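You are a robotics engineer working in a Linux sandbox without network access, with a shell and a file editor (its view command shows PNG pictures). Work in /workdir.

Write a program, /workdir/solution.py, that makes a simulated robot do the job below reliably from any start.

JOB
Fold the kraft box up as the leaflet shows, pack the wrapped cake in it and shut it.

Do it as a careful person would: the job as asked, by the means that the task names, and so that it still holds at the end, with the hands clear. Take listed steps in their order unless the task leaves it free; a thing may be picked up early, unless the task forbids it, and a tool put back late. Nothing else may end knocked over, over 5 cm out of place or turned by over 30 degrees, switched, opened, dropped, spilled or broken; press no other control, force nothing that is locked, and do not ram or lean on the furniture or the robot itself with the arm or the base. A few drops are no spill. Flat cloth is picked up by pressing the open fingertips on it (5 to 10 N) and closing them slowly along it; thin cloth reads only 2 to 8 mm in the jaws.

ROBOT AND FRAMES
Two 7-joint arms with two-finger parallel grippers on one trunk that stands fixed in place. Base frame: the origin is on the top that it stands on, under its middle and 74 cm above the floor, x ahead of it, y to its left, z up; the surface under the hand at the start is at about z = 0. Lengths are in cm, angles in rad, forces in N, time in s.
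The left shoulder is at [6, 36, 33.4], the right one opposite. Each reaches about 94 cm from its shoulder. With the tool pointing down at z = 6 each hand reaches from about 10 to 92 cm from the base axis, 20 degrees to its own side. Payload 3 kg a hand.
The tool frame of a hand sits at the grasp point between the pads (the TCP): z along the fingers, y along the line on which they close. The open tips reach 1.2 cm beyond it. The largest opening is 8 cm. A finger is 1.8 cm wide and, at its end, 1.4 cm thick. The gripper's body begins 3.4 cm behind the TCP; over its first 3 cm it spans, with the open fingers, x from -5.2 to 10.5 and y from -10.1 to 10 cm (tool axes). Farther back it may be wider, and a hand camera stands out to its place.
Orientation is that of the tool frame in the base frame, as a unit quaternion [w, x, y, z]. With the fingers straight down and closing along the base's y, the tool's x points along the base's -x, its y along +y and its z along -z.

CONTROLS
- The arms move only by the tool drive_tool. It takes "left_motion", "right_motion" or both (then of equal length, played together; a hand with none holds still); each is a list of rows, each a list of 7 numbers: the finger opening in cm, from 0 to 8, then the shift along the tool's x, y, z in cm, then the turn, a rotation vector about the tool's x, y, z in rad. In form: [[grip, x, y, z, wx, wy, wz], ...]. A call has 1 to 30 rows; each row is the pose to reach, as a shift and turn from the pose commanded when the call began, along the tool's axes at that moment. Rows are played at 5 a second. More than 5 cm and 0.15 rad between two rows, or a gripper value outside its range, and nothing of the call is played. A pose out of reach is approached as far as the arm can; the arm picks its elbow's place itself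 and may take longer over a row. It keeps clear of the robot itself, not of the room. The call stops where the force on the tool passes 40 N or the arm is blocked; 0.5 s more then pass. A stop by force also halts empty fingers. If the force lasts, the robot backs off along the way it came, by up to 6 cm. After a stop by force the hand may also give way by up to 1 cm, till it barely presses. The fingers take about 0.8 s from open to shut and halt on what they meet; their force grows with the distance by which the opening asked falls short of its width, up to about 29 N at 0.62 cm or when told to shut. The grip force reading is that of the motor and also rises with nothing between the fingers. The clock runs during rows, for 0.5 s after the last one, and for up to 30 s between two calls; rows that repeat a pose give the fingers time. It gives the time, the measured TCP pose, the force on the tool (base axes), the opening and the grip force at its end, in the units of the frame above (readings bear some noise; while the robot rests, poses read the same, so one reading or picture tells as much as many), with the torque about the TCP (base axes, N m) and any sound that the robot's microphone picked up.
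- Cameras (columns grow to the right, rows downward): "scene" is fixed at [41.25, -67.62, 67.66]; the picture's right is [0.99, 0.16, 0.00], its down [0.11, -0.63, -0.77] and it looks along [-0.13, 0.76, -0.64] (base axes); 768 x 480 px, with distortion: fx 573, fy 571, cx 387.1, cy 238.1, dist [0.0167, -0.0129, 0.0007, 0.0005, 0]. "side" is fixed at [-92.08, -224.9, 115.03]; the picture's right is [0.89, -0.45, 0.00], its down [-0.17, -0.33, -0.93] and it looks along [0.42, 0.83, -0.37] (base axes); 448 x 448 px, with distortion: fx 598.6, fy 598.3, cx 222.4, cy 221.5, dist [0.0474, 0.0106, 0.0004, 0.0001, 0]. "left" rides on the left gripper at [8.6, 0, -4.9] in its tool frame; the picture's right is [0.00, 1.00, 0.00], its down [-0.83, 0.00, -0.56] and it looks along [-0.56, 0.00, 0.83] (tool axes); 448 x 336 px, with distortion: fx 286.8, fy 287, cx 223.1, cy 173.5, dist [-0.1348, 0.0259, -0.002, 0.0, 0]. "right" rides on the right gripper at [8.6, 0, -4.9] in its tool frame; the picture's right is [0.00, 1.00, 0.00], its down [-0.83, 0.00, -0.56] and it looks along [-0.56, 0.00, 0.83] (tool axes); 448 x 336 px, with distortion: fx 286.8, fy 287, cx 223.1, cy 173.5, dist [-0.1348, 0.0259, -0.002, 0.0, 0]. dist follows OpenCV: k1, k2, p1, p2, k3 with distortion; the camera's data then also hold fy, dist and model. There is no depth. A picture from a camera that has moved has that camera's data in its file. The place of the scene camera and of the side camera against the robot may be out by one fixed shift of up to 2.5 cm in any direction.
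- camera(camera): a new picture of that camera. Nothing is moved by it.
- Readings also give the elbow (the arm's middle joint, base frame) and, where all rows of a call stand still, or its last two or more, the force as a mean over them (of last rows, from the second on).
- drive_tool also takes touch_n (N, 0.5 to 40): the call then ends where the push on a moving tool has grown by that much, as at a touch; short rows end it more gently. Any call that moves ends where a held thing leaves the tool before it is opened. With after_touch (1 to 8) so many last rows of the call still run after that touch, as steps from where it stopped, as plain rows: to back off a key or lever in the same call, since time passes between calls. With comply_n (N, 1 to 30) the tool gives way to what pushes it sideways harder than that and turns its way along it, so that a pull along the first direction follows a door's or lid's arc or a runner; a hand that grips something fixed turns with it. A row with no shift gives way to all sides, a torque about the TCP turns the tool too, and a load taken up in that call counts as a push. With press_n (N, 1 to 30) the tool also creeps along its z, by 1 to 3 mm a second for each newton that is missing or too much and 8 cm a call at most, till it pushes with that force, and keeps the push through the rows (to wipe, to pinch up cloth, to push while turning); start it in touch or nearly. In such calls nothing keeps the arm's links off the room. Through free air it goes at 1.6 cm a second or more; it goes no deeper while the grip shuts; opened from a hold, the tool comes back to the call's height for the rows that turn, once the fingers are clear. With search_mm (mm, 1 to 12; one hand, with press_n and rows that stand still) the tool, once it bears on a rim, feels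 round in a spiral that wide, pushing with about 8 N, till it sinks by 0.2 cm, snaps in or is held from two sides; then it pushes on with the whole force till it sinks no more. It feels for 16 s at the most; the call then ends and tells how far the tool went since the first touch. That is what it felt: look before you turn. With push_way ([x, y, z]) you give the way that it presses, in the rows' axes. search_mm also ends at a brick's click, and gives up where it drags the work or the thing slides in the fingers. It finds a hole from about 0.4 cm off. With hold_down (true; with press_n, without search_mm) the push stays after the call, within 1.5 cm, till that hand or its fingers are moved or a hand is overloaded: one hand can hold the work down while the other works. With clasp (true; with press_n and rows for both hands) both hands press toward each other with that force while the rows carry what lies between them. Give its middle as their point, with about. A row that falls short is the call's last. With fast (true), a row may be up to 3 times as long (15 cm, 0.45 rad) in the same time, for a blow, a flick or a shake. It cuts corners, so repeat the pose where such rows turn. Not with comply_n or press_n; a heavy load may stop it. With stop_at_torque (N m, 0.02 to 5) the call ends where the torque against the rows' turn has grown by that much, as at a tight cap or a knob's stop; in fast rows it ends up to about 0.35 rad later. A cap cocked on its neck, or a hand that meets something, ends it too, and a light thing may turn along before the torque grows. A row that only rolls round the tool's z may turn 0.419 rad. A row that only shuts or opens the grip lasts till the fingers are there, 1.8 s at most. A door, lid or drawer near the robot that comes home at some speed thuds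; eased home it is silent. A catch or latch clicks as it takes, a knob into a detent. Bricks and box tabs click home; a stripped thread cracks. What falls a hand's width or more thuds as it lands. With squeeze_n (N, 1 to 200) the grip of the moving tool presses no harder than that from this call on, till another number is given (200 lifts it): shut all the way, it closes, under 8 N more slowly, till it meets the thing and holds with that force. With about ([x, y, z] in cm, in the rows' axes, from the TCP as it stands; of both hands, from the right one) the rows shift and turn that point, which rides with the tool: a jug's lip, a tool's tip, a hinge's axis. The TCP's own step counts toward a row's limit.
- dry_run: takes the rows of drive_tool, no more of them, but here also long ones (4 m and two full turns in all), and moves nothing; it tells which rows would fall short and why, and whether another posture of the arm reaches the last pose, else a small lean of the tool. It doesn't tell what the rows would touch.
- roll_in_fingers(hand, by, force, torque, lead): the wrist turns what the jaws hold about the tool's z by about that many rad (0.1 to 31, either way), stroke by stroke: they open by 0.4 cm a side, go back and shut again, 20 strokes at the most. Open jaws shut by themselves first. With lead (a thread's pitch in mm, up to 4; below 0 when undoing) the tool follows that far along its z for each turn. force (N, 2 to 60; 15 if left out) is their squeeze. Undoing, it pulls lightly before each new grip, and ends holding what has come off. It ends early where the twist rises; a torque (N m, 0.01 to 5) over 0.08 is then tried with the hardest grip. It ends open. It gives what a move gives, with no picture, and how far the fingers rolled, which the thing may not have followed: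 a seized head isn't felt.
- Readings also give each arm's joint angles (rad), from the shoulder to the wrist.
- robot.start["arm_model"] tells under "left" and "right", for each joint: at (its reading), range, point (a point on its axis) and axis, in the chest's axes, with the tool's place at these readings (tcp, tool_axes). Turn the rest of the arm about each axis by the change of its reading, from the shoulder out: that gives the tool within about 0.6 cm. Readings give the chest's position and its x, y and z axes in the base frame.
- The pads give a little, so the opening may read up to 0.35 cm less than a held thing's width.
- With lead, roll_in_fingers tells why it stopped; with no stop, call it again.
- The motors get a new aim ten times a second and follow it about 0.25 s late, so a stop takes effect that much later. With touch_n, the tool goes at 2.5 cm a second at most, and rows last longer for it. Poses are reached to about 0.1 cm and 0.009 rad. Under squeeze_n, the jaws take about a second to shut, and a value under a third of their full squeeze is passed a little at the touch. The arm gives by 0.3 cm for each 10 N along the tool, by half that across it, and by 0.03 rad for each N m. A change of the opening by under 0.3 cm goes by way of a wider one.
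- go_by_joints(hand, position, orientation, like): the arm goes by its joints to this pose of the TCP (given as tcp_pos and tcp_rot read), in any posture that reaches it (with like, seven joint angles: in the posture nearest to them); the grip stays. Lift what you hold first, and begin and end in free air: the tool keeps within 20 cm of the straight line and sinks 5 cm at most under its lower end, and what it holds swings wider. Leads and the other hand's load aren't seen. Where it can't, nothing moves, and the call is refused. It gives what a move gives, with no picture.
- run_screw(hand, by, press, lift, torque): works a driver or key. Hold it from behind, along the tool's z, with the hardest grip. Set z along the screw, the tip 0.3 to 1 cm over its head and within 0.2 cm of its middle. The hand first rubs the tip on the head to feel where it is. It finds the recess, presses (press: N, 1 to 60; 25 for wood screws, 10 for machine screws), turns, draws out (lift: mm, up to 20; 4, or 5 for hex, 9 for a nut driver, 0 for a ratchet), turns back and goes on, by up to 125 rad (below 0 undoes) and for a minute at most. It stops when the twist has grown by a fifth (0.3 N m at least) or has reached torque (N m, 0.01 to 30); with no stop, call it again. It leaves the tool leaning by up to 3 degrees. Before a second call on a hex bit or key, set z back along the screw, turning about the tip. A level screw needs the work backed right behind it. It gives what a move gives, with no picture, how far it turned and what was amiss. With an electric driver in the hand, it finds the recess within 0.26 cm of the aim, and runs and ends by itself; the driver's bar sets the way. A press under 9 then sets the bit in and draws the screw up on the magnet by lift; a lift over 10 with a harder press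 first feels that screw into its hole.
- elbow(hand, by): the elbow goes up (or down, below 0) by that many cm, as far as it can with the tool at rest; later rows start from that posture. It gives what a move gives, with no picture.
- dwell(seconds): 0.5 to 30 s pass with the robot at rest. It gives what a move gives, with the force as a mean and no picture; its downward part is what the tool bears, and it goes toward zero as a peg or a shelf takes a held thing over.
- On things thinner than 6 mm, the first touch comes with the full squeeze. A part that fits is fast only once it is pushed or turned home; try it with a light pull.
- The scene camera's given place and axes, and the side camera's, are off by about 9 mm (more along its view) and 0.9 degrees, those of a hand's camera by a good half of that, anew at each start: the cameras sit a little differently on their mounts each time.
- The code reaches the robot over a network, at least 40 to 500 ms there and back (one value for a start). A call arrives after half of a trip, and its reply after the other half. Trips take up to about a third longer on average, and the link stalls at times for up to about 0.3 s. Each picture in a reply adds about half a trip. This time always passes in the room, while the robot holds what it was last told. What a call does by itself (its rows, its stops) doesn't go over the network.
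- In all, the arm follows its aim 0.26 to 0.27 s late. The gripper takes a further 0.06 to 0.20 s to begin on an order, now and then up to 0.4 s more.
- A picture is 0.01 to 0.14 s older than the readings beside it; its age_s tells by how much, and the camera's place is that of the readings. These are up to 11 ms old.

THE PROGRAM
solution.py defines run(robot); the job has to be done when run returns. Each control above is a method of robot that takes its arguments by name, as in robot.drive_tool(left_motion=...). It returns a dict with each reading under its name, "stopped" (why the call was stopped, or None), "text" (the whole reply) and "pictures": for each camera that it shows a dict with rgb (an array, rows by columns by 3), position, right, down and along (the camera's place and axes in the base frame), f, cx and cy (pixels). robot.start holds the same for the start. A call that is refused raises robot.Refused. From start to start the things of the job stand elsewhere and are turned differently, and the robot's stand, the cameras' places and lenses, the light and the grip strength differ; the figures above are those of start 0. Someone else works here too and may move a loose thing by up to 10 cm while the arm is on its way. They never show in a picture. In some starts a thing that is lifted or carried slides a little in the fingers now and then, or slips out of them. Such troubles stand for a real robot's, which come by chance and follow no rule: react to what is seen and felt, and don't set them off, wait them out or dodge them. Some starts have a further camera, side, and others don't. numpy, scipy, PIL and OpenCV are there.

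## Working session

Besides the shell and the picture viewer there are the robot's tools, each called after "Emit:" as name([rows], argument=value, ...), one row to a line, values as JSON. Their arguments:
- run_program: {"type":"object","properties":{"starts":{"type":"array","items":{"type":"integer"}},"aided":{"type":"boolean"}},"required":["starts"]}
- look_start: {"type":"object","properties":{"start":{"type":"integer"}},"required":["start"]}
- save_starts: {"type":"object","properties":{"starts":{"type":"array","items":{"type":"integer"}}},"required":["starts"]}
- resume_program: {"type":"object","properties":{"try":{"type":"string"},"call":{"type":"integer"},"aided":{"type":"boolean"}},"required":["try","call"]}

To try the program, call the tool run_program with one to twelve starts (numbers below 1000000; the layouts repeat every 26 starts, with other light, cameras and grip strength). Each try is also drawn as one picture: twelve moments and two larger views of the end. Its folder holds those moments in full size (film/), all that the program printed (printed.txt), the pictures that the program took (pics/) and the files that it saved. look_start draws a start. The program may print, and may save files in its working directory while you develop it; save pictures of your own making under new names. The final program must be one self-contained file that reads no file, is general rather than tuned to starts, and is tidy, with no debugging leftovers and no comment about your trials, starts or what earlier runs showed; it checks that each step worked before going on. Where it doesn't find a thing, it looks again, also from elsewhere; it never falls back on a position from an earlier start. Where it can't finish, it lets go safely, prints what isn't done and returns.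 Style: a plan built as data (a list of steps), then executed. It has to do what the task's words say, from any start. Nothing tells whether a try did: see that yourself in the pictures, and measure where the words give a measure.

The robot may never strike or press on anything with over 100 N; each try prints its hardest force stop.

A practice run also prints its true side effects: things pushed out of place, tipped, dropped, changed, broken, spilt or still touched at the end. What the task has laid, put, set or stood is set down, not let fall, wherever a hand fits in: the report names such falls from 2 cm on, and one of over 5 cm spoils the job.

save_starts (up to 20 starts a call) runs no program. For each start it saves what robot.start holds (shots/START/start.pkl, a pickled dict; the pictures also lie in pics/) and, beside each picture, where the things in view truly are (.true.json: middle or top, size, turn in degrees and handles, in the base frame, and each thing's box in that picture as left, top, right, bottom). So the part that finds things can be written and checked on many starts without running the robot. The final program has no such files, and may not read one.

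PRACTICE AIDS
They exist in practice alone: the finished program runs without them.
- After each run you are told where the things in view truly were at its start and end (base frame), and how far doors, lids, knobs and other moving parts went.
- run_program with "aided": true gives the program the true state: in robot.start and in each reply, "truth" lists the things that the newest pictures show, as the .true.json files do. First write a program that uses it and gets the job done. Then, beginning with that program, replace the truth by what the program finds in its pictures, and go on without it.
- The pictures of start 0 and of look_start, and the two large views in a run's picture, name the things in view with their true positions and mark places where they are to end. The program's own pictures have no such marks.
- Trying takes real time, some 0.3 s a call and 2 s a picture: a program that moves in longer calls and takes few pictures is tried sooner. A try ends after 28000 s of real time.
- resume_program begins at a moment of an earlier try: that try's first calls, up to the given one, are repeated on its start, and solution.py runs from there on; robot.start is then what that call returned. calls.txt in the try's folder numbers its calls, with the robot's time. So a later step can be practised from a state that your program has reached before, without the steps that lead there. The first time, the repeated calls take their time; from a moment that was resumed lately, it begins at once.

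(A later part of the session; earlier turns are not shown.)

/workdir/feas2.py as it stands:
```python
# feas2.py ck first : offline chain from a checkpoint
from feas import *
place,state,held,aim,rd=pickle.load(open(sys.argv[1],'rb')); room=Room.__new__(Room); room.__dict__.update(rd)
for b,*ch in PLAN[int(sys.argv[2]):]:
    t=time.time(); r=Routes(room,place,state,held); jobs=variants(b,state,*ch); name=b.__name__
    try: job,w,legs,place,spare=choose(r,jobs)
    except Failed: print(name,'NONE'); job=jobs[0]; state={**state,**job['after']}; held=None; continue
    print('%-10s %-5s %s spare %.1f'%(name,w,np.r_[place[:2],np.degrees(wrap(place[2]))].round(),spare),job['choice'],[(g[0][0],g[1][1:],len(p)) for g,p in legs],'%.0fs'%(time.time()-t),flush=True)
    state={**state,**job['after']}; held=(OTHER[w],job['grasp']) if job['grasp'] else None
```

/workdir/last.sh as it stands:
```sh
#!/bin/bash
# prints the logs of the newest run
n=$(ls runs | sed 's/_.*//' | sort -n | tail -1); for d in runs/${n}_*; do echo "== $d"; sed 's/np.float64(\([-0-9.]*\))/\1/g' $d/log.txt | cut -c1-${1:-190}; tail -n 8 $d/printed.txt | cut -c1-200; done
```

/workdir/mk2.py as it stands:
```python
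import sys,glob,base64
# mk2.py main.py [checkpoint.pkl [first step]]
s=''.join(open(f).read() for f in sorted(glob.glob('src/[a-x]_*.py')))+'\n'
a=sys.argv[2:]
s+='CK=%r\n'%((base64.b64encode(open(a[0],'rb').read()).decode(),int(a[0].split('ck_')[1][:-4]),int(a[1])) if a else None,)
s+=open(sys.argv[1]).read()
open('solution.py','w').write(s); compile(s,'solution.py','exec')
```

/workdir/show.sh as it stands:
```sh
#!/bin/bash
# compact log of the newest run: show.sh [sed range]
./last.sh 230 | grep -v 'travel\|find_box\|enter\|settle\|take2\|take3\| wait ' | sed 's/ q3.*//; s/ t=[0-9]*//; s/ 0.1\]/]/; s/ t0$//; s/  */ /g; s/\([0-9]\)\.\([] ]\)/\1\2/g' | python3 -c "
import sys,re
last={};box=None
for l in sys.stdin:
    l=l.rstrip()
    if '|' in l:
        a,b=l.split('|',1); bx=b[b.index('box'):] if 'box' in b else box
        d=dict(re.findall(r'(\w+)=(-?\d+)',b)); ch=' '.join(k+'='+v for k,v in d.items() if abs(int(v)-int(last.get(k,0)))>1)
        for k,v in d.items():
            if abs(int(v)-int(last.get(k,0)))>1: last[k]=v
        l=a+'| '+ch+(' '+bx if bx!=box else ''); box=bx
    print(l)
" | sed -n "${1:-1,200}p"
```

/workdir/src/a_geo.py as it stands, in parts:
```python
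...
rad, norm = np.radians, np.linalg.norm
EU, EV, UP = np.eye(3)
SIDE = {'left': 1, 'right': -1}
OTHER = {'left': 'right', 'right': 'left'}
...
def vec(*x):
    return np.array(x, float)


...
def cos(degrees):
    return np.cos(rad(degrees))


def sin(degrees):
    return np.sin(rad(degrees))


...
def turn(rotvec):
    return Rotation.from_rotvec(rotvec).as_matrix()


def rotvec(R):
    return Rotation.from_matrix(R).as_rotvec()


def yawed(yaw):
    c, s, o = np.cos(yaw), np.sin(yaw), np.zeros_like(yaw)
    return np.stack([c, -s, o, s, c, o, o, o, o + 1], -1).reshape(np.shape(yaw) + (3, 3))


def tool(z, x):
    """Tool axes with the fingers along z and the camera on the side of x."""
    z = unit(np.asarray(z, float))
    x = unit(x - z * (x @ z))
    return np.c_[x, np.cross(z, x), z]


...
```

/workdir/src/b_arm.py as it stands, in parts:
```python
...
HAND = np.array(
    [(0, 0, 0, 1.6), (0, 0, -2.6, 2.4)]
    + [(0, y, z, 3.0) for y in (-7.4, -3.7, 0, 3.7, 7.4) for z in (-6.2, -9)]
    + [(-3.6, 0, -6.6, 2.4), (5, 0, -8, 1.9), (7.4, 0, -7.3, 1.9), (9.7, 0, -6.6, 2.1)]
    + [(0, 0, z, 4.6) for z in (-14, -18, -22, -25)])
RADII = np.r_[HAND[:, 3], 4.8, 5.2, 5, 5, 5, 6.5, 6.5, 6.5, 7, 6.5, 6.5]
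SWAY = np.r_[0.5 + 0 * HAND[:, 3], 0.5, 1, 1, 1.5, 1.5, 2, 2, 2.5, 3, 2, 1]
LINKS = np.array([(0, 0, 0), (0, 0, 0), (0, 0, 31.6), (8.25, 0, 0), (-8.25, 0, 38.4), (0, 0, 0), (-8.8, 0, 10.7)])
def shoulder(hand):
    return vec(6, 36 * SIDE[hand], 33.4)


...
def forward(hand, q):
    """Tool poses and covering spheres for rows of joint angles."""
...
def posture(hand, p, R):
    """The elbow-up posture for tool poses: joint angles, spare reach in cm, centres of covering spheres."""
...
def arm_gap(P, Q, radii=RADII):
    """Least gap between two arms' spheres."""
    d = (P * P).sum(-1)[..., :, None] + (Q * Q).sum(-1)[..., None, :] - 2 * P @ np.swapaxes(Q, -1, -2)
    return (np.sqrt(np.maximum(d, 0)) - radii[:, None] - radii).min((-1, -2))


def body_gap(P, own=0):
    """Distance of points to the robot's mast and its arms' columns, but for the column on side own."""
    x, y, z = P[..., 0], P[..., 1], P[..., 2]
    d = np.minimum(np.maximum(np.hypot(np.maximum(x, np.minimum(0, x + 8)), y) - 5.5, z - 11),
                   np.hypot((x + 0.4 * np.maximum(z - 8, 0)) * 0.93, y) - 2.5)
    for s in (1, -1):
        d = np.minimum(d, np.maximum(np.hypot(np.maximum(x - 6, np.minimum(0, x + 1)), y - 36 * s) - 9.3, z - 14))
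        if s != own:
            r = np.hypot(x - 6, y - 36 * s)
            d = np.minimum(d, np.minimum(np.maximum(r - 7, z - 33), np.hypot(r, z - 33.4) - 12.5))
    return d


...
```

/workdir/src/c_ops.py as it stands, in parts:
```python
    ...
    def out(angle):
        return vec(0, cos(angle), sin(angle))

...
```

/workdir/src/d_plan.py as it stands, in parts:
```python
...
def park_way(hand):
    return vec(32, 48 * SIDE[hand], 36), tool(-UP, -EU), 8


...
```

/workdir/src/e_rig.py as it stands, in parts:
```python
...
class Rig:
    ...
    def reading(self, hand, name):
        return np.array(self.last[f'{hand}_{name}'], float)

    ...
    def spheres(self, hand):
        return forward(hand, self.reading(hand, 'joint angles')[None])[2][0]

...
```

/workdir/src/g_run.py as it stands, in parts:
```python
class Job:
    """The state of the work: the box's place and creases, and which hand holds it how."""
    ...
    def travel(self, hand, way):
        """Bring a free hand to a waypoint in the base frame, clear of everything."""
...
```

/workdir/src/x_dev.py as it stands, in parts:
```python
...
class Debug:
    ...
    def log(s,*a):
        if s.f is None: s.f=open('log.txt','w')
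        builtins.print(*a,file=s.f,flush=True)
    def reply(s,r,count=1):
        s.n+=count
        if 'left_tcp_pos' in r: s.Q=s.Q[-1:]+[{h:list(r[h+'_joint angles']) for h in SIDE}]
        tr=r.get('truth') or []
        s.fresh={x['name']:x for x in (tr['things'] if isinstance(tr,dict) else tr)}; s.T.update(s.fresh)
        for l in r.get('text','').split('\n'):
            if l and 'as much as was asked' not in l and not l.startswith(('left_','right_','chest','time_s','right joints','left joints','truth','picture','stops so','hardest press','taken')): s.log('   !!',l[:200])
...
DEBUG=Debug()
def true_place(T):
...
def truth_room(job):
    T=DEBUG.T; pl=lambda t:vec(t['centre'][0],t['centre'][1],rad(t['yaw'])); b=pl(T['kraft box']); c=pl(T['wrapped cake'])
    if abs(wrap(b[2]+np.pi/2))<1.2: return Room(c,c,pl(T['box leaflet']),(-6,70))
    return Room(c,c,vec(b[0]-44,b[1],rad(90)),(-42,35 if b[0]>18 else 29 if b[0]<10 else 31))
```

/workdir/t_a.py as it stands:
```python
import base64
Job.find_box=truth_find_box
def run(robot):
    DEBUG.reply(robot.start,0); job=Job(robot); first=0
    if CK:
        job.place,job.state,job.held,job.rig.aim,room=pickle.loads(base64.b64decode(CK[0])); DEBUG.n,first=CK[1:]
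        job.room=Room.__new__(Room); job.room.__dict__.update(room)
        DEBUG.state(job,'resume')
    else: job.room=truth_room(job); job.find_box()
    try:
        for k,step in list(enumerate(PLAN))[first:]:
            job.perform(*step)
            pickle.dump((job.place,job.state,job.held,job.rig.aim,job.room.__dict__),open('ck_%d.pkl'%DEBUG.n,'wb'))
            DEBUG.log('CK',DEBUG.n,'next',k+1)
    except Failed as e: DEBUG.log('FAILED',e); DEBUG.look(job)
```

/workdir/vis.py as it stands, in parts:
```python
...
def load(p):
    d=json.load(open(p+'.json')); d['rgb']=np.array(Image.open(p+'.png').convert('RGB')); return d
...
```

Emit:
resume_program(try="051_start13", call=188, aided=false)

```text
start 13: the program ran to its end; ended at 450 s after 18 calls; force stops 0; side effects: none; picture: runs/052_start13/film.png
truly, at the start (base frame, cm): kraft box middle [13.1, -14.9, 0.1], turned -96.0 degrees; wrapped cake middle [20.2, -59.1, 2.7], turned -130.0 degrees; kraft box inside top [13.5, -14.9, 0.2], turned -96.0 degrees; box leaflet middle [57.1, -17.8, 13.3], turned -106.0 degrees; kraft box tuck flap middle [41.5, -17.7, 0.1], turned to -0.0 degrees (shut 90.0, open 0.0); kraft box left lid wing middle [33.4, -6.4, 0.1], turned to 0.0 degrees (shut 90.0, open 0.0); kraft box lid middle [32.3, -16.8, 0.1], turned to -0.0 degrees (shut 90.0, open 0.0); red t-shirt middle [9.0, -89.3, 1.1]; kraft box right lid wing middle [31.3, -27.2, 0.1], turned to 0.0 degrees (shut 90.0, open 0.0); kraft box left back ear middle [23.7, -4.8, 0.1], turned to 0.0 degrees (shut 90.0, open 0.0); kraft box back wall middle [22.7, -15.8, 0.1], turned to -0.0 degrees (shut 90.0, open 0.0); cake tray middle [20.2, -59.1, 0.6], turned -130.0 degrees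; yellow t-shirt middle [30.0, -89.3, 1.1]; kraft box right back ear middle [21.4, -26.8, 0.1], turned to 0.0 degrees (shut 90.0, open 0.0)
truly, at the end (base frame, cm): kraft box middle [38.0, 1.2, 0.1], turned -29.0 degrees; wrapped cake middle [20.2, -59.1, 2.7], turned -130.0 degrees; kraft box inside top [38.2, 1.6, 0.2], turned -29.0 degrees; kraft box left front ear middle [28.5, 2.2, 3.8], turned to 80.8 degrees (shut 90.0, open 0.0); kraft box left back ear middle [32.1, 8.7, 3.8], turned to 81.0 degrees (shut 90.0, open 0.0); kraft box front wall middle [34.9, -4.4, 3.6], turned to 84.2 degrees (shut 90.0, open 0.0); kraft box left lid wing middle [35.2, 17.5, 7.3], turned to -18.5 degrees (shut 90.0, open 0.0); kraft box left outer wall middle [27.3, 7.1, 0.1], turned to -0.0 degrees (shut 90.0, open 0.0); kraft box left wall top middle [24.0, 9.0, 0.1], turned to 0.5 degrees (shut 90.0, open 0.0); kraft box left inner wall middle [20.7, 10.8, 0.2], turned to 0.3 degrees (shut 90.0, open 0.0); kraft box lid middle [44.1, 12.3, 8.2], turned to -76.3 degrees (shut 90.0, open 0.0); kraft box back wall middle [41.1, 6.8, 3.7], turned to 85.1 degrees (shut 90.0, open 0.0); kraft box right wall top middle [45.3, -2.8, 7.3], turned to 87.1 degrees (shut 90.0, open 0.0); kraft box right front ear middle [43.5, -6.1, 3.8], turned to 89.5 degrees (shut 90.0, open 0.0); kraft box right inner wall middle [45.1, -2.7, 3.8], turned to 92.3 degrees (shut 90.0, open 0.0); kraft box tuck flap middle [47.7, 18.8, 12.0], turned to 53.5 degrees (shut 90.0, open 0.0)
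truly, parts that move: kraft box tuck flap turns from 90 (shut) to 0 (open) degrees: -0 at the start, -0 to 64.4 on the way, 53.5 at the end; kraft box left lid wing turns from 90 (shut) to 0 (open) degrees: 0 at the start, -18.5 to 0 on the way, -18.5 at the end; kraft box lid turns from 90 (shut) to 0 (open) degrees: -0 at the start, -81.3 to -0 on the way, -76.3 at the end; kraft box right lid wing turns from 90 (shut) to 0 (open) degrees: 0 at the start, -16.7 to 0 on the way, -16.5 at the end; kraft box left back ear turns from 90 (shut) to 0 (open) degrees: 0 at the start, 0 to 81.1 on the way, 81 at the end; kraft box back wall turns from 90 (shut) to 0 (open) degrees: -0 at the start, -0 to 85.1 on the way, 85.1 at the end; kraft box right back ear turns from 90 (shut) to 0 (open) degrees: 0 at the start, 0 to 0 on the way, 0 at the end; kraft box right wall top turns from 90 (shut) to 0 (open) degrees: 87.1 at the start, 87.1 to 87.1 on the way, 87.1 at the end
```

```bash
cd /workdir && ./last.sh 420
```

```text
== runs/052_start13
[-0.077 -0.222  0.524  2.763  0.915  0.438 -0.707] [ 1.255 -0.164  0.019  2.36  -0.394  1.232  0.609]
[0. 0. 0.] every row is in reach
[0. 0. 3.] every row is in reach
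[0. 0. 6.] every row is in reach
[3. 0. 3.] every row is in reach
[-3.  0.  3.] every row is in reach
[ 0. -3.  3.] every row is in reach
[0. 3. 3.] right hand would fall short: row 1 (row 1: the arm would meet the other arm; short by 5.0 cm and 0.087 rad; no clear posture reaches the last pose from here; it does with the tool turned by [0.105, 0.244, 0.0] rad about the base axes)
[6. 0. 3.] every row is in reach
left parked
[0. 0. 0.] every row is in reach
[0. 0. 3.] every row is in reach
[0. 0. 6.] every row is in reach
[3. 0. 3.] every row is in reach
[-3.  0.  3.] every row is in reach
[ 0. -3.  3.] every row is in reach
[0. 3. 3.] right hand would fall short: row 1 (row 1: the arm would meet the other arm; short by 5.0 cm and 0.087 rad; no clear posture reaches the last pose from here; it does with the tool turned by [0.105, 0.244, 0.0] rad about the base axes)
[6. 0. 3.] every row is in reach
```

```bash
cd /workdir && cat > t_c.py <<'E'
import time
def run(robot):
    DEBUG.reply(robot.start,0); job=Job(robot); rig=job.rig; rng=np.random.default_rng(1); out=[]; t0=time.time()
    job.room=truth_room(job); job.place=true_place(DEBUG.T)
    for h in SIDE:
      for other in (park_way(OTHER[h])[:2],(vec(20,-75*SIDE[h],35),tool(-UP,-EU))):
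        job.travel(OTHER[h],(*other,8))
        job.travel(h,(vec(27,0,24),tool(-UP,yawed(-SIDE[h]*0.6)@-EU),8))
        p0,R0,_=rig.aim[h]; n=0
        while n<110:
            a=rng.uniform(0,6.28); R=turn(rad(rng.uniform(0,45))*vec(np.cos(a),np.sin(a),0))@yawed(rng.uniform(-2.2,2.2))@R0
            p=vec(rng.uniform(2,40),rng.uniform(-32,32),rng.uniform(2,18))
            k=np.linspace(0,1,12); P=p0+k[:,None]*(p-p0); RR=R0@turn(k[:,None]*rotvec(R0.T@R))
            q,sp,S=posture(h,P,RR); body=(body_gap(S,SIDE[h])-RADII)[:,:-2].min(-1); arm=arm_gap(S,rig.spheres(OTHER[h]))
            room=np.minimum(np.minimum(sp,body),arm)
            if abs(np.diff(q,axis=0)).max()>0.8 or room.min()<-1 or room[-1]>room.min()+0.3 or min(body[-1],arm[-1])>6 and sp[-1]>1.5: continue
            r=robot.dry_run(**{h+'_motion':[np.r_[8,R0.T@(P[i]-p0),rotvec(R0.T@RR[i])].tolist() for i in (3,6,9,11)]}); n+=1
            out.append((h,p,R,rig.reading(OTHER[h],'joint angles'),r['text']))
        pickle.dump(out,open('guard2.pkl','wb')); DEBUG.log(len(out),time.time()-t0)
E
python3 mk2.py t_c.py
```

```text
(no output)
```

Emit:
run_program(starts=[2], aided=true)

```text
start 2: the program ran to its end; ended at 60 s after 448 calls; force stops 0; side effects: none; picture: runs/053_start2/film.png
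truly, at the start (base frame, cm): kraft box middle [11.3, -17.8, 0.1], turned 115.0 degrees; wrapped cake middle [11.5, 18.1, 2.7], turned 95.0 degrees; kraft box inside top [10.9, -18.0, 0.2], turned 115.0 degrees; kraft box left inner wall middle [19.5, -35.9, 0.1], turned to 0.0 degrees (shut 90.0, open 0.0); kraft box left wall top middle [17.9, -32.4, 0.1], turned to 0.0 degrees (shut 90.0, open 0.0); kraft box left front ear middle [24.5, -24.0, 0.1], turned to -0.0 degrees (shut 90.0, open 0.0); kraft box left outer wall middle [16.3, -28.9, 0.1], turned to -0.0 degrees (shut 90.0, open 0.0)
truly, at the end (base frame, cm): kraft box middle [11.3, -17.8, 0.1], turned 115.0 degrees; wrapped cake middle [11.5, 18.1, 2.7], turned 95.0 degrees; kraft box inside top [10.9, -18.0, 0.2], turned 115.0 degrees; kraft box right front ear middle [15.3, -3.8, 0.1], turned to -0.0 degrees (shut 90.0, open 0.0); kraft box front wall middle [20.1, -13.8, 0.1], turned to 0.0 degrees (shut 90.0, open 0.0); kraft box right outer wall middle [6.2, -6.7, 0.1], turned to 0.0 degrees (shut 90.0, open 0.0); kraft box right wall top middle [4.6, -3.3, 0.1], turned to 0.0 degrees (shut 90.0, open 0.0); cake tray middle [11.5, 18.1, 0.6], turned 95.0 degrees; kraft box right inner wall middle [3.0, 0.2, 0.1], turned to 0.0 degrees (shut 90.0, open 0.0); kraft box left front ear middle [24.5, -24.0, 0.1], turned to -0.0 degrees (shut 90.0, open 0.0); kraft box left outer wall middle [16.3, -28.9, 0.1], turned to -0.0 degrees (shut 90.0, open 0.0); kraft box right back ear middle [-2.0, -11.7, 0.1], turned to 0.0 degrees (shut 90.0, open 0.0); red t-shirt middle [16.0, 54.3, 1.1]; kraft box back wall middle [2.4, -21.9, 0.1], turned to -0.0 degrees (shut 90.0, open 0.0); kraft box left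 wall top middle [17.9, -32.4, 0.1], turned to 0.0 degrees (shut 90.0, open 0.0); kraft box left inner wall middle [19.5, -35.9, 0.1], turned to 0.0 degrees (shut 90.0, open 0.0)
truly, parts that move: kraft box left inner wall turns from 90 (shut) to 0 (open) degrees: 0 at the start, 0 to 0 on the way, 0 at the end; kraft box left wall top turns from 90 (shut) to 0 (open) degrees: 0 at the start, 0 to 0 on the way, 0 at the end; kraft box left front ear turns from 90 (shut) to 0 (open) degrees: -0 at the start, -0 to -0 on the way, -0 at the end; kraft box left outer wall turns from 90 (shut) to 0 (open) degrees: -0 at the start, -0 to -0 on the way, -0 at the end; kraft box right front ear turns from 90 (shut) to 0 (open) degrees: -0 at the start, -0 to -0 on the way, -0 at the end; kraft box front wall turns from 90 (shut) to 0 (open) degrees: 0 at the start, 0 to 0 on the way, 0 at the end; kraft box right outer wall turns from 90 (shut) to 0 (open) degrees: 0 at the start, 0 to 0 on the way, 0 at the end; kraft box right wall top turns from 90 (shut) to 0 (open) degrees: 0 at the start, 0 to 0 on the way, 0 at the end
```

```bash
cd /workdir && ./last.sh 200 | grep -v travel; cat > q3.py <<'E'
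from feas import *
import glob
np.set_printoptions(precision=1,suppress=True,linewidth=200)
G=pickle.load(open(glob.glob('runs/053*/guard2.pkl')[0],'rb'))
rows=[]
for h,p,R,qo,t in G:
    q,sp,S=posture(h,p,R); body=(body_gap(S,SIDE[h])-RADII)[:-2]; O=forward(OTHER[h],qo[None])[2][0]
    sh=norm(S-shoulder(OTHER[h]),axis=1)-RADII
    why=re.search(r'\(row \d: ([^;]*);',t); why=why[1] if why else 'ok'
    rows.append((why,h[0],round(float(sp),1),round(body.min(),1),int(body.argmin()),round(sh.min(),1),int(sh.argmin()),S[body.argmin()],round(qo[0],1),'other posture' in t))
from collections import Counter
print(Counter(r[0] for r in rows))
for r in sorted(rows,key=lambda r:(r[0],-min(r[2],r[3]))):
    if r[0]!='ok' and min(r[2],r[3])>0.3: print(*r)
print('ok with small room',sorted(r[3] for r in rows if r[0]=='ok')[:25])
E
python3 q3.py | sed 's/np.float64//g'
```

```text
== runs/053_start2
110 30.769365310668945
220 59.49876308441162
330 92.86509895324707
440 124.15231800079346
Counter({'ok': 388, "the arm would meet the robot's body": 33, 'the arm would meet the other arm': 18, 'joint 4 at its end (1 is at the shoulder)': 1})
the arm would meet the other arm l 1.5 1.7 22 14.2 22 [ 16.9 -20.6  36.4] -0.4 True
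the arm would meet the other arm l 6.0 1.4 17 13.9 17 [ 16.5 -20.8  34.7] -0.4 False
the arm would meet the other arm r 1.5 1.0 19 13.5 19 [22.5 30.  28.8] -1.2 False
the arm would meet the other arm r 2.0 1.0 15 13.5 15 [18.5 35.6 23.9] -1.2 False
the arm would meet the other arm l 6.0 0.7 22 13.2 22 [ 10.6 -18.6  36.2] -1.2 False
the arm would meet the other arm r 6.0 0.6 19 13.1 19 [ 6.2 18.6 30.4] -0.4 False
the arm would meet the robot's body r 6.0 5.2 17 17.7 17 [ 5.  13.7 33.4] -1.2 True
the arm would meet the robot's body r 6.0 4.3 10 19.5 17 [-3.3 11.  18.3] -1.2 False
the arm would meet the robot's body l 6.0 3.3 19 25.3 11 [-0.3  0.5 36.7] -1.2 False
the arm would meet the robot's body r 6.0 1.2 10 14.4 22 [-2.7 22.6 15.3] -1.2 True
the arm would meet the robot's body l 6.0 1.0 22 22.1 19 [-2.   2.1 35.3] -0.4 True
the arm would meet the robot's body l 6.0 0.9 0 24.0 19 [ 7.6  1.7 13.5] -0.4 False
the arm would meet the robot's body l 6.0 0.9 15 23.1 3 [-1.9  1.  27.3] -1.2 False
the arm would meet the robot's body l 2.7 0.5 10 26.0 15 [ 1.   1.5 21.1] -1.2 False
the arm would meet the robot's body l 3.2 0.4 2 13.6 3 [ 14.5 -30.1  18.1] -0.4 False
ok with small room [(-0.9), (-0.8), (-0.8), (-0.8), (-0.7), (-0.7), (-0.7), (-0.6), (-0.5), (-0.5), (-0.5), (-0.5), (-0.3), (-0.2), (-0.1), (-0.1), (-0.0), (0.0), (0.0), (0.1), (0.1), (0.1), (0.2), (0.3), (0.3)]
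```

```bash
cd /workdir && cat > q3.py <<'E'
from feas import *
import glob
np.set_printoptions(precision=1,suppress=True,linewidth=200)
G=pickle.load(open(glob.glob('runs/053*/guard2.pkl')[0],'rb'))
def pole(P):
    x,y,z=P.T; return np.hypot((x + 0.4 * np.maximum(z - 8, 0)) * 0.93, y)
A=[]
for h,p,R,qo,t in G:
    q,sp,S=posture(h,p,R); g=pole(S)-RADII; i=g.argmin(); body=(body_gap(S,SIDE[h])-RADII)[:-2]
    m=re.search(r'\(row (\d): ([^;]*); short by ([\d.]+)',t)
    if m and 'body' in m[2] and body.min()>0: print('B',h[0],m[1],m[3],'g %.1f'%g[i],i,S[i],'body %.1f'%body.min(),S[body.argmin()],q,'other posture' in t)
    if not m and g[i]<5.5: A.append((round(S[i,2]),round(g[i],1),int(i),S[i,:2]))
for a in sorted(A,key=lambda a:a[:2]): print(*a,end=' | ')
print()
A=[]
for h,p,R,qo,t in G:
    q,sp,S=posture(h,p,R); g=norm(S-shoulder(OTHER[h]),axis=1)-RADII; i=g.argmin()
    ok='every row' in t
    if g[i]<15.5 and 'body' not in t: d=(S[i]-shoulder(OTHER[h]))@yawed(SIDE[h]*qo[0]); A.append((round(g[i],1),'ok' if ok else 'NO',h[0],int(i),d))
for a in sorted(A,key=lambda a:a[:2]): print(*a,end=' | ')
E
python3 q3.py | sed 's/np.float64//g'
```

```text
B l 4 1.8 g 2.6 2 [ 0.4  2.6 20.4] body 0.1 [ 0.4  2.6 20.4] [ 1.8 -0.4 -0.   3.  -0.2  0.9  1.7] False
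B l 4 1.0 g 14.3 23 [  6.2 -11.3  34.8] body 0.4 [ 14.5 -30.1  18.1] [1.4 0.5 0.  2.1 0.2 0.3 1. ] False
B l 4 0.4 g 3.6 2 [ 1.7 -3.2 19.4] body 0.9 [ 7.6  1.7 13.5] [1.5 0.  0.  2.6 0.2 1.  0.1] False
B l 4 3.0 g 3.5 22 [-2.   2.1 35.3] body 1.0 [-2.   2.1 35.3] [ 1.6  0.   0.   2.5 -0.6  1.1 -0.2] True
B l 4 1.9 g 3.4 15 [-1.9  1.  27.3] body 0.9 [-1.9  1.  27.3] [ 1.5 -0.1 -0.   2.6  0.7  0.7  0.3] False
B l 4 1.1 g 3.0 10 [ 1.   1.5 21.1] body 0.5 [ 1.   1.5 21.1] [ 1.6 -0.1 -0.   2.8  0.7  0.3  1.8] False
B l 4 0.3 g 5.8 19 [-0.3  0.5 36.7] body 3.3 [-0.3  0.5 36.7] [ 1.5 -0.1 -0.   2.7 -1.2  0.6 -0.2] False
B l 4 0.4 g 2.7 15 [ 1.3 -0.4 17.6] body 0.2 [ 1.3 -0.4 17.6] [ 1.6  0.1  0.   2.6  1.7  0.3 -0.8] False
B r 4 0.8 g 17.9 10 [10.3 16.6 16.3] body 0.2 [16.3 28.9 10.7] [ 1.4  0.6  0.   1.9  0.4  1.  -1.5] False
B r 4 3.6 g 2.7 10 [-0.9  5.1 17.2] body 0.2 [-0.9  5.1 17.2] [ 1.6  0.1  0.   2.7 -0.2  0.5  0.1] True
B r 4 0.9 g 20.5 27 [13.5 -2.5 46.6] body 0.3 [16.  29.3  8.6] [ 1.4  0.8  0.   1.6  0.3  1.1 -0.9] False
B r 4 0.9 g 13.7 15 [ 9.4 12.  12.4] body 0.3 [10.6 24.3 13.4] [1.4 0.5 0.  2.1 0.1 0.6 0.5] False
B r 4 0.8 g 3.1 19 [-2.3  4.5 30.4] body 0.3 [ 5.6  1.  13.7] [ 1.6  0.1  0.   2.7 -0.8  0.9 -0.5] False
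B r 4 0.7 g 21.5 26 [14.2 -1.1 47.6] body 0.1 [13.5 28.1 16.2] [1.3 0.6 0.  1.9 0.9 0.5 1. ] False
B r 4 1.6 g 7.8 15 [ 4.2  3.6 22.4] body 5.2 [ 5.  13.7 33.4] [ 1.6  0.1  0.   2.4  0.2  0.6 -0.1] True
B r 4 3.6 g 8.0 11 [-4.  10.9 21.1] body 4.3 [-3.3 11.  18.3] [ 1.6  0.2  0.   2.4 -0.4  0.6  0.2] False
B r 3 2.0 g 9.3 21 [-0.4 11.2 33.7] body 1.2 [-2.7 22.6 15.3] [ 1.7  0.4  0.   2.2 -1.1  0.8  1.4] True
12 4.8 2 [-2.8  7.7] | 13 4.7 15 [4.3 3.5] | 14 4.2 2 [3.2 4.9] | 15 3.5 15 [2.5 2.9] | 16 3.5 3 [2.3 3.8] | 16 4.1 15 [ 2.4 -3.4] | 16 5.0 12 [ 3.8 -3.4] | 17 3.9 2 [2.7 3.6] | 17 4.7 3 [3.  4.5] | 18 3.4 15 [ 1.8 -1.8] | 18 4.6 15 [ 2.6 -2.9] | 18 4.7 10 [4.4 0.9] | 20 3.7 12 [-0.1  4.4] | 21 2.5 11 [-4.2  5.4] | 21 5.0 2 [3.5 0.1] | 23 4.4 2 [0.9 3.9] | 25 2.8 22 [ 1.3 -2.7] | 28 3.4 22 [1.  1.7] | 29 5.4 22 [2.8 0.5] | 37 4.3 22 [-3.6 -5.9] | 40 2.9 23 [-6.1 -4.7] | 
11.5 NO l 22 [-6.3 15.1  1.9] | 11.6 NO l 19 [-0.7 15.  -6.2] | 11.6 NO r 19 [-11.8 -11.1   0.5] | 11.7 ok l 19 [-14.8   6.4   2.9] | 11.7 ok r 19 [ -7.2 -12.9  -6.9] | 11.8 NO r 19 [  2.1 -15.3  -5.5] | 11.8 ok l 22 [-11.9  11.9  -0.4] | 11.8 ok r 17 [-14.8  -6.8  -2.1] | 12.0 NO l 18 [-8.1 14.4  2.4] | 12.0 NO l 18 [-9.5 13.6  0.7] | 12.0 ok l 22 [-8.1 14.8 -1.9] | 12.0 ok r 11 [  4.8 -10.2  -9.9] | 12.0 ok r 15 [ -4.8 -10.3  -8.3] | 12.1 NO l 19 [-2.1 16.3 -3.3] | 12.4 ok l 2 [ -6.3   9.7 -10.3] | 12.5 ok l 3 [ 6.7 12.5 -6.1] | 12.7 NO l 18 [ 6.9 15.7  2.2] | 12.7 NO l 19 [-3.5 16.5  4.1] | 12.7 ok l 22 [-9.6 13.1 -7.1] | 12.8 NO l 18 [-9.6 14.5  1.2] | 12.8 NO r 19 [14.6 -9.3  0.7] | 12.8 ok l 22 [-6.5 16.5  1.9] | 12.8 ok l 22 [-11.2  13.3  -3.9] | 13.1 NO r 19 [ -7.1 -16.   -3. ] | 13.1 ok l 19 [ 7.8 15.6 -3.3] | 13.1 ok l 22 [-14.8  10.5  -0.2] | 13.1 ok r 19 [ -8.6 -14.9  -4.2] | 13.2 NO l 22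 [-14.8  10.2   2.8] | 13.2 ok r 19 [ 10.1 -14.5   1.3] | 13.4 ok r 11 [ -9.9 -10.6  -7.7] | 13.5 NO r 19 [ -0.  -17.5  -4.6] | 13.5 NO r 15 [  3.9 -11.8  -9.5] | 13.7 ok l 2 [ 0.8 14.4 -8.4] | 13.7 ok r 17 [-18.    0.2  -2.8] | 13.8 ok l 22 [-4.5 15.8 -9.3] | 13.9 NO l 17 [ 3.2 18.1  1.3] | 13.9 ok l 19 [ 6.8 17.1 -2. ] | 14.2 NO l 22 [ 3.5 18.6  3. ] | 14.2 ok l 18 [-14.1  12.3   1.9] | 14.2 ok l 2 [-8.9 12.6 -7.6] | 14.2 ok r 19 [  1.6 -18.7   1.4] | 14.3 ok l 11 [-13.2   8.5  -7.4] | 14.4 ok r 19 [-11.9 -14.8   0.2] | 14.5 ok r 19 [-13.6 -12.8  -4.1] | 14.6 ok l 19 [ 6.8 15.9 -8.4] | 14.6 ok l 22 [-6.4 18.  -4.5] | 14.6 ok l 22 [12.  14.4 -5.7] | 14.6 ok r 22 [-17.5  -8.   -3.8] | 14.6 ok r 16 [-16.5  -8.8  -4.2] | 14.7 ok l 22 [ 7.6 18.   2.7] | 14.7 ok l 3 [-12.1   3.6 -12.5] | 14.8 ok l 17 [-9.7 16.7  1.3] | 14.8 ok r 17 [  7.5 -17.6  -3.2] | 14.9 ok l 22 [ 0.2 19.1  5.5] | 14.9 ok l 22 [15.3 12.4 -2.6] | 15.0 ok l 15 [-2.6 14.4 -9. ] | 15.0 ok l 22 [-9.3 17.5 -2.2] | 15.0 ok r 18 [  6.  -18.6  -2. ] | 15.2 ok l 22 [10.1 17.5  1.1] | 15.3 ok l 22 [ 6.7 16.9 -9.2] | 15.3 ok r 11 [ 11.1 -12.6  -7.4] | 
```

```bash
cd /workdir && python3 - <<'E'
s=open('src/b_arm.py').read()
s=s.replace("0.93, y) - 2.5)","0.93, y) - 3.3)").replace("np.maximum(r - 7, z - 33), np.hypot(r, z - 33.4) - 12.5","np.maximum(r - 7.5, z - 33), np.hypot(r, z - 33.4) - 14.8")
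s=s.replace("SWAY = np.r_[0.5 + 0 * HAND[:, 3], 0.5, 1, 1, 1.5, 1.5, 2, 2, 2.5, 3, 2, 1]","SWAY = np.r_[0.5 + 0 * HAND[:, 3], 0.5, 0.5, 0.5, 0.8, 1, 1.5, 1.5, 2, 2, 1.5, 1]")
open('src/b_arm.py','w').write(s)
E
python3 feas2.py runs/050_start13/ck_184.pkl 8;  python3 mk2.py t_a.py runs/050_start13/ck_184.pkl 8
```

```text
roll_side  right [36. 20. 16.] spare 2.2 ((1, 25, -1), -1, -1) [('l', (-1, 25, 1), 11), ('l', (1, 25, -1), 8)] 5s
fold_wing  right [  22.   18. -174.] spare 2.3 ((1, 25, -1), -1, 1) [('l', (1, 25, -1), 39)] 7s
fold_wing  right [ 22.  18. -74.] spare 3.2 ((-1, 25, 1), 1, 1) [('l', (1, 25, -1), 3), ('l', (-1, 25, 1), 18)] 6s
lower_cake right [ 22.  18. -74.] spare 3.3 (0, 1) [('l', (-1, 25, 1), 1)] 5s
shut_lid   left  [ 22.  16. -74.] spare 2.1 ((0, 0, 1), 1) [('r', (0, 0, 1), 3)] 6s
```

Emit:
resume_program(try="050_start13", call=184, aided=true)

```text
start 13: the program ran to its end; ended at 493 s after 39 calls; force stops 0; side effects: kraft flap is still touched; kraft left side is still touched; kraft left inner is still touched; kraft left roll is still touched; picture: runs/054_start13/film.png
truly, at the start (base frame, cm): kraft box middle [13.1, -14.9, 0.1], turned -96.0 degrees; wrapped cake middle [20.2, -59.1, 2.7], turned -130.0 degrees; kraft box inside top [13.5, -14.9, 0.2], turned -96.0 degrees; box leaflet middle [57.1, -17.8, 13.3], turned -106.0 degrees; kraft box tuck flap middle [41.5, -17.7, 0.1], turned to -0.0 degrees (shut 90.0, open 0.0); kraft box left lid wing middle [33.4, -6.4, 0.1], turned to 0.0 degrees (shut 90.0, open 0.0); kraft box lid middle [32.3, -16.8, 0.1], turned to -0.0 degrees (shut 90.0, open 0.0); red t-shirt middle [9.0, -89.3, 1.1]; kraft box right lid wing middle [31.3, -27.2, 0.1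], turned to 0.0 degrees (shut 90.0, open 0.0); kraft box left back ear middle [23.7, -4.8, 0.1], turned to 0.0 degrees (shut 90.0, open 0.0); kraft box back wall middle [22.7, -15.8, 0.1], turned to -0.0 degrees (shut 90.0, open 0.0); cake tray middle [20.2, -59.1, 0.6], turned -130.0 degrees; yellow t-shirt middle [30.0, -89.3, 1.1]; kraft box right back ear middle [21.4, -26.8, 0.1], turned to 0.0 degrees (shut 90.0, open 0.0)
truly, at the end (base frame, cm): kraft box middle [35.6, 19.6, 0.1], turned 16.0 degrees; wrapped cake middle [20.2, -59.1, 2.7], turned -130.0 degrees; kraft box inside top [35.5, 20.0, 0.2], turned 16.0 degrees; kraft box left inner wall middle [28.2, 17.5, 3.9], turned to 91.5 degrees (shut 90.0, open 0.0); kraft box left outer wall middle [27.3, 17.3, 3.7], turned to 89.4 degrees (shut 90.0, open 0.0); kraft box left back ear middle [26.6, 20.9, 3.8], turned to 89.5 degrees (shut 90.0, open 0.0); kraft box left wall top middle [27.5, 17.3, 7.3], turned to 81.0 degrees (shut 90.0, open 0.0); kraft box left front ear middle [28.5, 13.8, 3.8], turned to 89.5 degrees (shut 90.0, open 0.0); kraft box tuck flap middle [30.6, 37.6, 14.9], turned to 53.4 degrees (shut 90.0, open 0.0); kraft box back wall middle [33.9, 25.8, 3.7], turned to 85.3 degrees (shut 90.0, open 0.0); kraft box front wall middle [37.3, 13.4, 3.6], turned to 84.8 degrees (shut 90.0, open 0.0); kraft box lid middle [32.3, 31.4, 9.5], turned to -63.7 degrees (shut 90.0, open 0.0); kraft box left lid wing middle [22.2, 29.0, 8.7], turned to -18.4 degrees (shut 90.0, open 0.0); kraft box right inner wall middle [43.4, 21.8, 3.8], turned to 92.3 degrees (shut 90.0, open 0.0); kraft box right wall top middle [43.7, 21.8, 7.3], turned to 87.1 degrees (shut 90.0, open 0.0); kraft box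 right front ear middle [44.7, 18.3, 3.8], turned to 89.5 degrees (shut 90.0, open 0.0)
truly, parts that move: kraft box tuck flap turns from 90 (shut) to 0 (open) degrees: -0 at the start, -0 to 66.3 on the way, 53.4 at the end; kraft box left lid wing turns from 90 (shut) to 0 (open) degrees: 0 at the start, -18.5 to 0 on the way, -18.4 at the end; kraft box lid turns from 90 (shut) to 0 (open) degrees: -0 at the start, -84.2 to -0 on the way, -63.7 at the end; kraft box right lid wing turns from 90 (shut) to 0 (open) degrees: 0 at the start, -16.7 to 0 on the way, -16.6 at the end; kraft box left back ear turns from 90 (shut) to 0 (open) degrees: 0 at the start, 0 to 90.1 on the way, 89.5 at the end; kraft box back wall turns from 90 (shut) to 0 (open) degrees: -0 at the start, -0 to 85.3 on the way, 85.3 at the end; kraft box right back ear turns from 90 (shut) to 0 (open) degrees: 0 at the start, 0 to 89.5 on the way, 89.5 at the end; kraft box right wall top turns from 90 (shut) to 0 (open) degrees: 87.1 at the start, 87.1 to 87.1 on the way, 87.1 at the end
```

```bash
cd /workdir && ./show.sh
```

```text
== runs/054_start13
184 resume l [-4.2 19.9 12.5] F [-0 1 0] g=0.21 | B=85 F=84 lbe=81 lw=-18 L=-81 rfe=90 ri=92 rw=-17 ro=90 rt=87 T=64 box [33.0, 24.1, 0.2] -64.0 t1
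== roll_side right ((1, 25, -1), -1, -1) spare 2.2 [(('left', ('tuck', -1, 25, 1)), array([ 36., 24., -14])), (('left', ('tuck', 1, 25, -1)), array([36., 20., 16]))]
186 slid l [-4.4 19.9 12.5] F [ 1 -0 0] g=0.21 |  box [35.3, 23.7,] -14.0
192 take1 l [ 4.4 21.5 11.7] F [-0 1 0] g=0.18 | L=-84 T=62 box [35.5, 24.3, 0.3] -14.0 t1
196 slid l [ 4.2 20.6 12.3] F [-0 0 2] g=0.17 | T=66 box [35.6, 20.2,] 16.0
== roll_side right ((1, 25, -1), -1, -1) spare 2.2 [(('left', ('tuck', 1, 25, -1)), array([36., 20., 16]))]
196 slid l [ 4.2 20.6 12.3] F [-0 0 2] g=0.17 | 
197 go l [ 7.2 18.5 17.5] F [-1 -0 -1] g=0.17 | L=-66 T=54 box [35.8, 19.9, 1.8] 16.0 t10
204 go r [-18.2 0.1 4.6] F [-1 -0 0] g=7.98 | lfe=81 rbe=90 box [35.7, 19.8, 1.8] 16.0 t10
205 go r [-16.4 0.1 9.5] F [-0 0 0] g=7.98 | li=7 lo=28 lt=8 box [35.7, 19.4, 0.6] 16.0
206 go r [-14 0.1 11.8] F [ 0 1 -1] g=7.98 | lo=42 box [35.8, 19.5, 0.4] 16.0
207 go r [-11.5 0.1 13.3] F [-1 1 1] g=6.99 | lbe=85 lfe=84 lo=58 L=-64 box [35.8, 19.6, 0.2] 16.0
208 go r [-8.5 0 13.8] F [-0 -1 -0] g=6.02 | lbe=88 lfe=87 lo=75 lt=6 box [35.8, 19.6,] 16.0
209 go r [-5.6 -0 13.3] F [-1 0 -1] g=4.98 | lbe=90 lfe=90 li=9 lo=90 lt=10 box [35.9, 19.6,] 16.0
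210 go r [-3.4 0 11.8] F [-1 1 -0] g=4.02 | li=13 lt=45 box [36.0, 19.6,] 17.0
212 go r [-23.6 0.3 7.7] F [0 0 1] g=6.97 | lbe=83 lfe=82 li=1 lo=47 lt=22 box [35.7, 19.6,] 16.0
213 go r [-18.9 0.1 8.4] F [ 0 -0 -0] g=6.97 | lo=53 box [35.8, 19.6,] 16.0
214 go r [-15.4 -0.1 9.1] F [-0 -1 -0] g=6.97 | lbe=87 lfe=86 lo=70 lt=24
215 go r [-12.5 0 8.8] F [-0 -0 1] g=6.98 | lbe=89 lfe=88 li=4 lo=82 lt=30
216 go r [-9.1 0 8.5] F [-1 0 0] g=5.65 | lfe=90 li=7 lo=90 lt=38 box [36.0, 19.6,] 16.0
217 go r [-7.5 0.1 7.5] F [-1 -1 1] g=5.29 | li=10 lt=76
218 go r [-7 0.1 5.8] F [1 0 1] g=4.48 | li=26 lt=93 box [35.8, 19.6,] 16.0
219 go r [-7.5 0.1 4.6] F [0 1 1] g=3.08 | li=52 lt=95 box [35.7, 19.6,] 16.0
220 go r [-7.9 0.1 4.4] F [0 0 2] g=1.69 | li=74 lt=93 box [35.8, 19.7,] 16.0
221 go r [-8.3 0.1 4.4] F [1 1 3] g=1.28 | li=88 lt=83 box [35.6, 19.6,] 16.0
FAILED the tabs did not click
 ALL B=85 F=85 lbe=90 lfe=90 li=92 lw=-18 lo=89 lt=81 L=-64 rbe=90 rfe=90 ri=92 rw=-17 ro=90 rt=87 T=53
```

```bash
cd /workdir && ./last.sh 300 | tail -6; ls runs/054_start13/pics | tail -5; tail -4 runs/054_start13/calls.txt
```

```text
218 go     r [-7.   0.1  5.8] F [1. 0. 1.] g=4.48 | B=85 F=84 lbe=90 lfe=90 li=26 lw=-18 lo=90 lt=93 L=-64 ri=92 rw=-17 rt=87 T=54 box [35.8, 19.6, 0.1] 16.0 t0 t=487 q3 0.02 0.17 gap 11.6 real 11.6 dev 0.2 2.7
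219 go     r [-7.5  0.1  4.6] F [0. 1. 1.] g=3.08 | B=85 F=85 lbe=90 lfe=90 li=52 lw=-18 lo=90 lt=95 L=-64 ri=92 rw=-17 rt=87 T=54 box [35.7, 19.6, 0.1] 16.0 t0 t=488 q3 0.02 0.35 gap 11.9 real 12.0 dev 0.2 6.2
220 go     r [-7.9  0.1  4.4] F [0. 0. 2.] g=1.69 | B=85 F=85 lbe=90 lfe=90 li=74 lw=-18 lo=90 lt=93 L=-64 ri=92 rw=-17 ro=90 T=54 box [35.8, 19.7, 0.1] 16.0 t0 t=489 q3 0.02 0.47 gap 11.6 real 11.6 dev 0.2 8.7
221 go     r [-8.3  0.1  4.4] F [1. 1. 3.] g=1.28 | B=85 F=85 lbe=90 lfe=90 li=88 lw=-18 lo=90 lt=83 L=-64 ri=92 rw=-17 ro=90 T=53 box [35.6, 19.6, 0.1] 16.0 t0 t=490 q3 0.02 0.45 gap 12.3 real 12.3 dev 0.2 8.3
FAILED the tabs did not click
  ALL B=85 F=85 lbe=90 lfe=90 li=92 lw=-18 lo=89 lt=81 L=-64 rbe=90 rfe=90 ri=92 rw=-17 ro=90 rt=87 T=53
225_scene.png
242_right.json
242_right.png
267_scene.json
267_scene.png
220 489.0 s drive_tool
221 490.4 s drive_tool
222 492.6 s drive_tool
223 492.6 s camera
```

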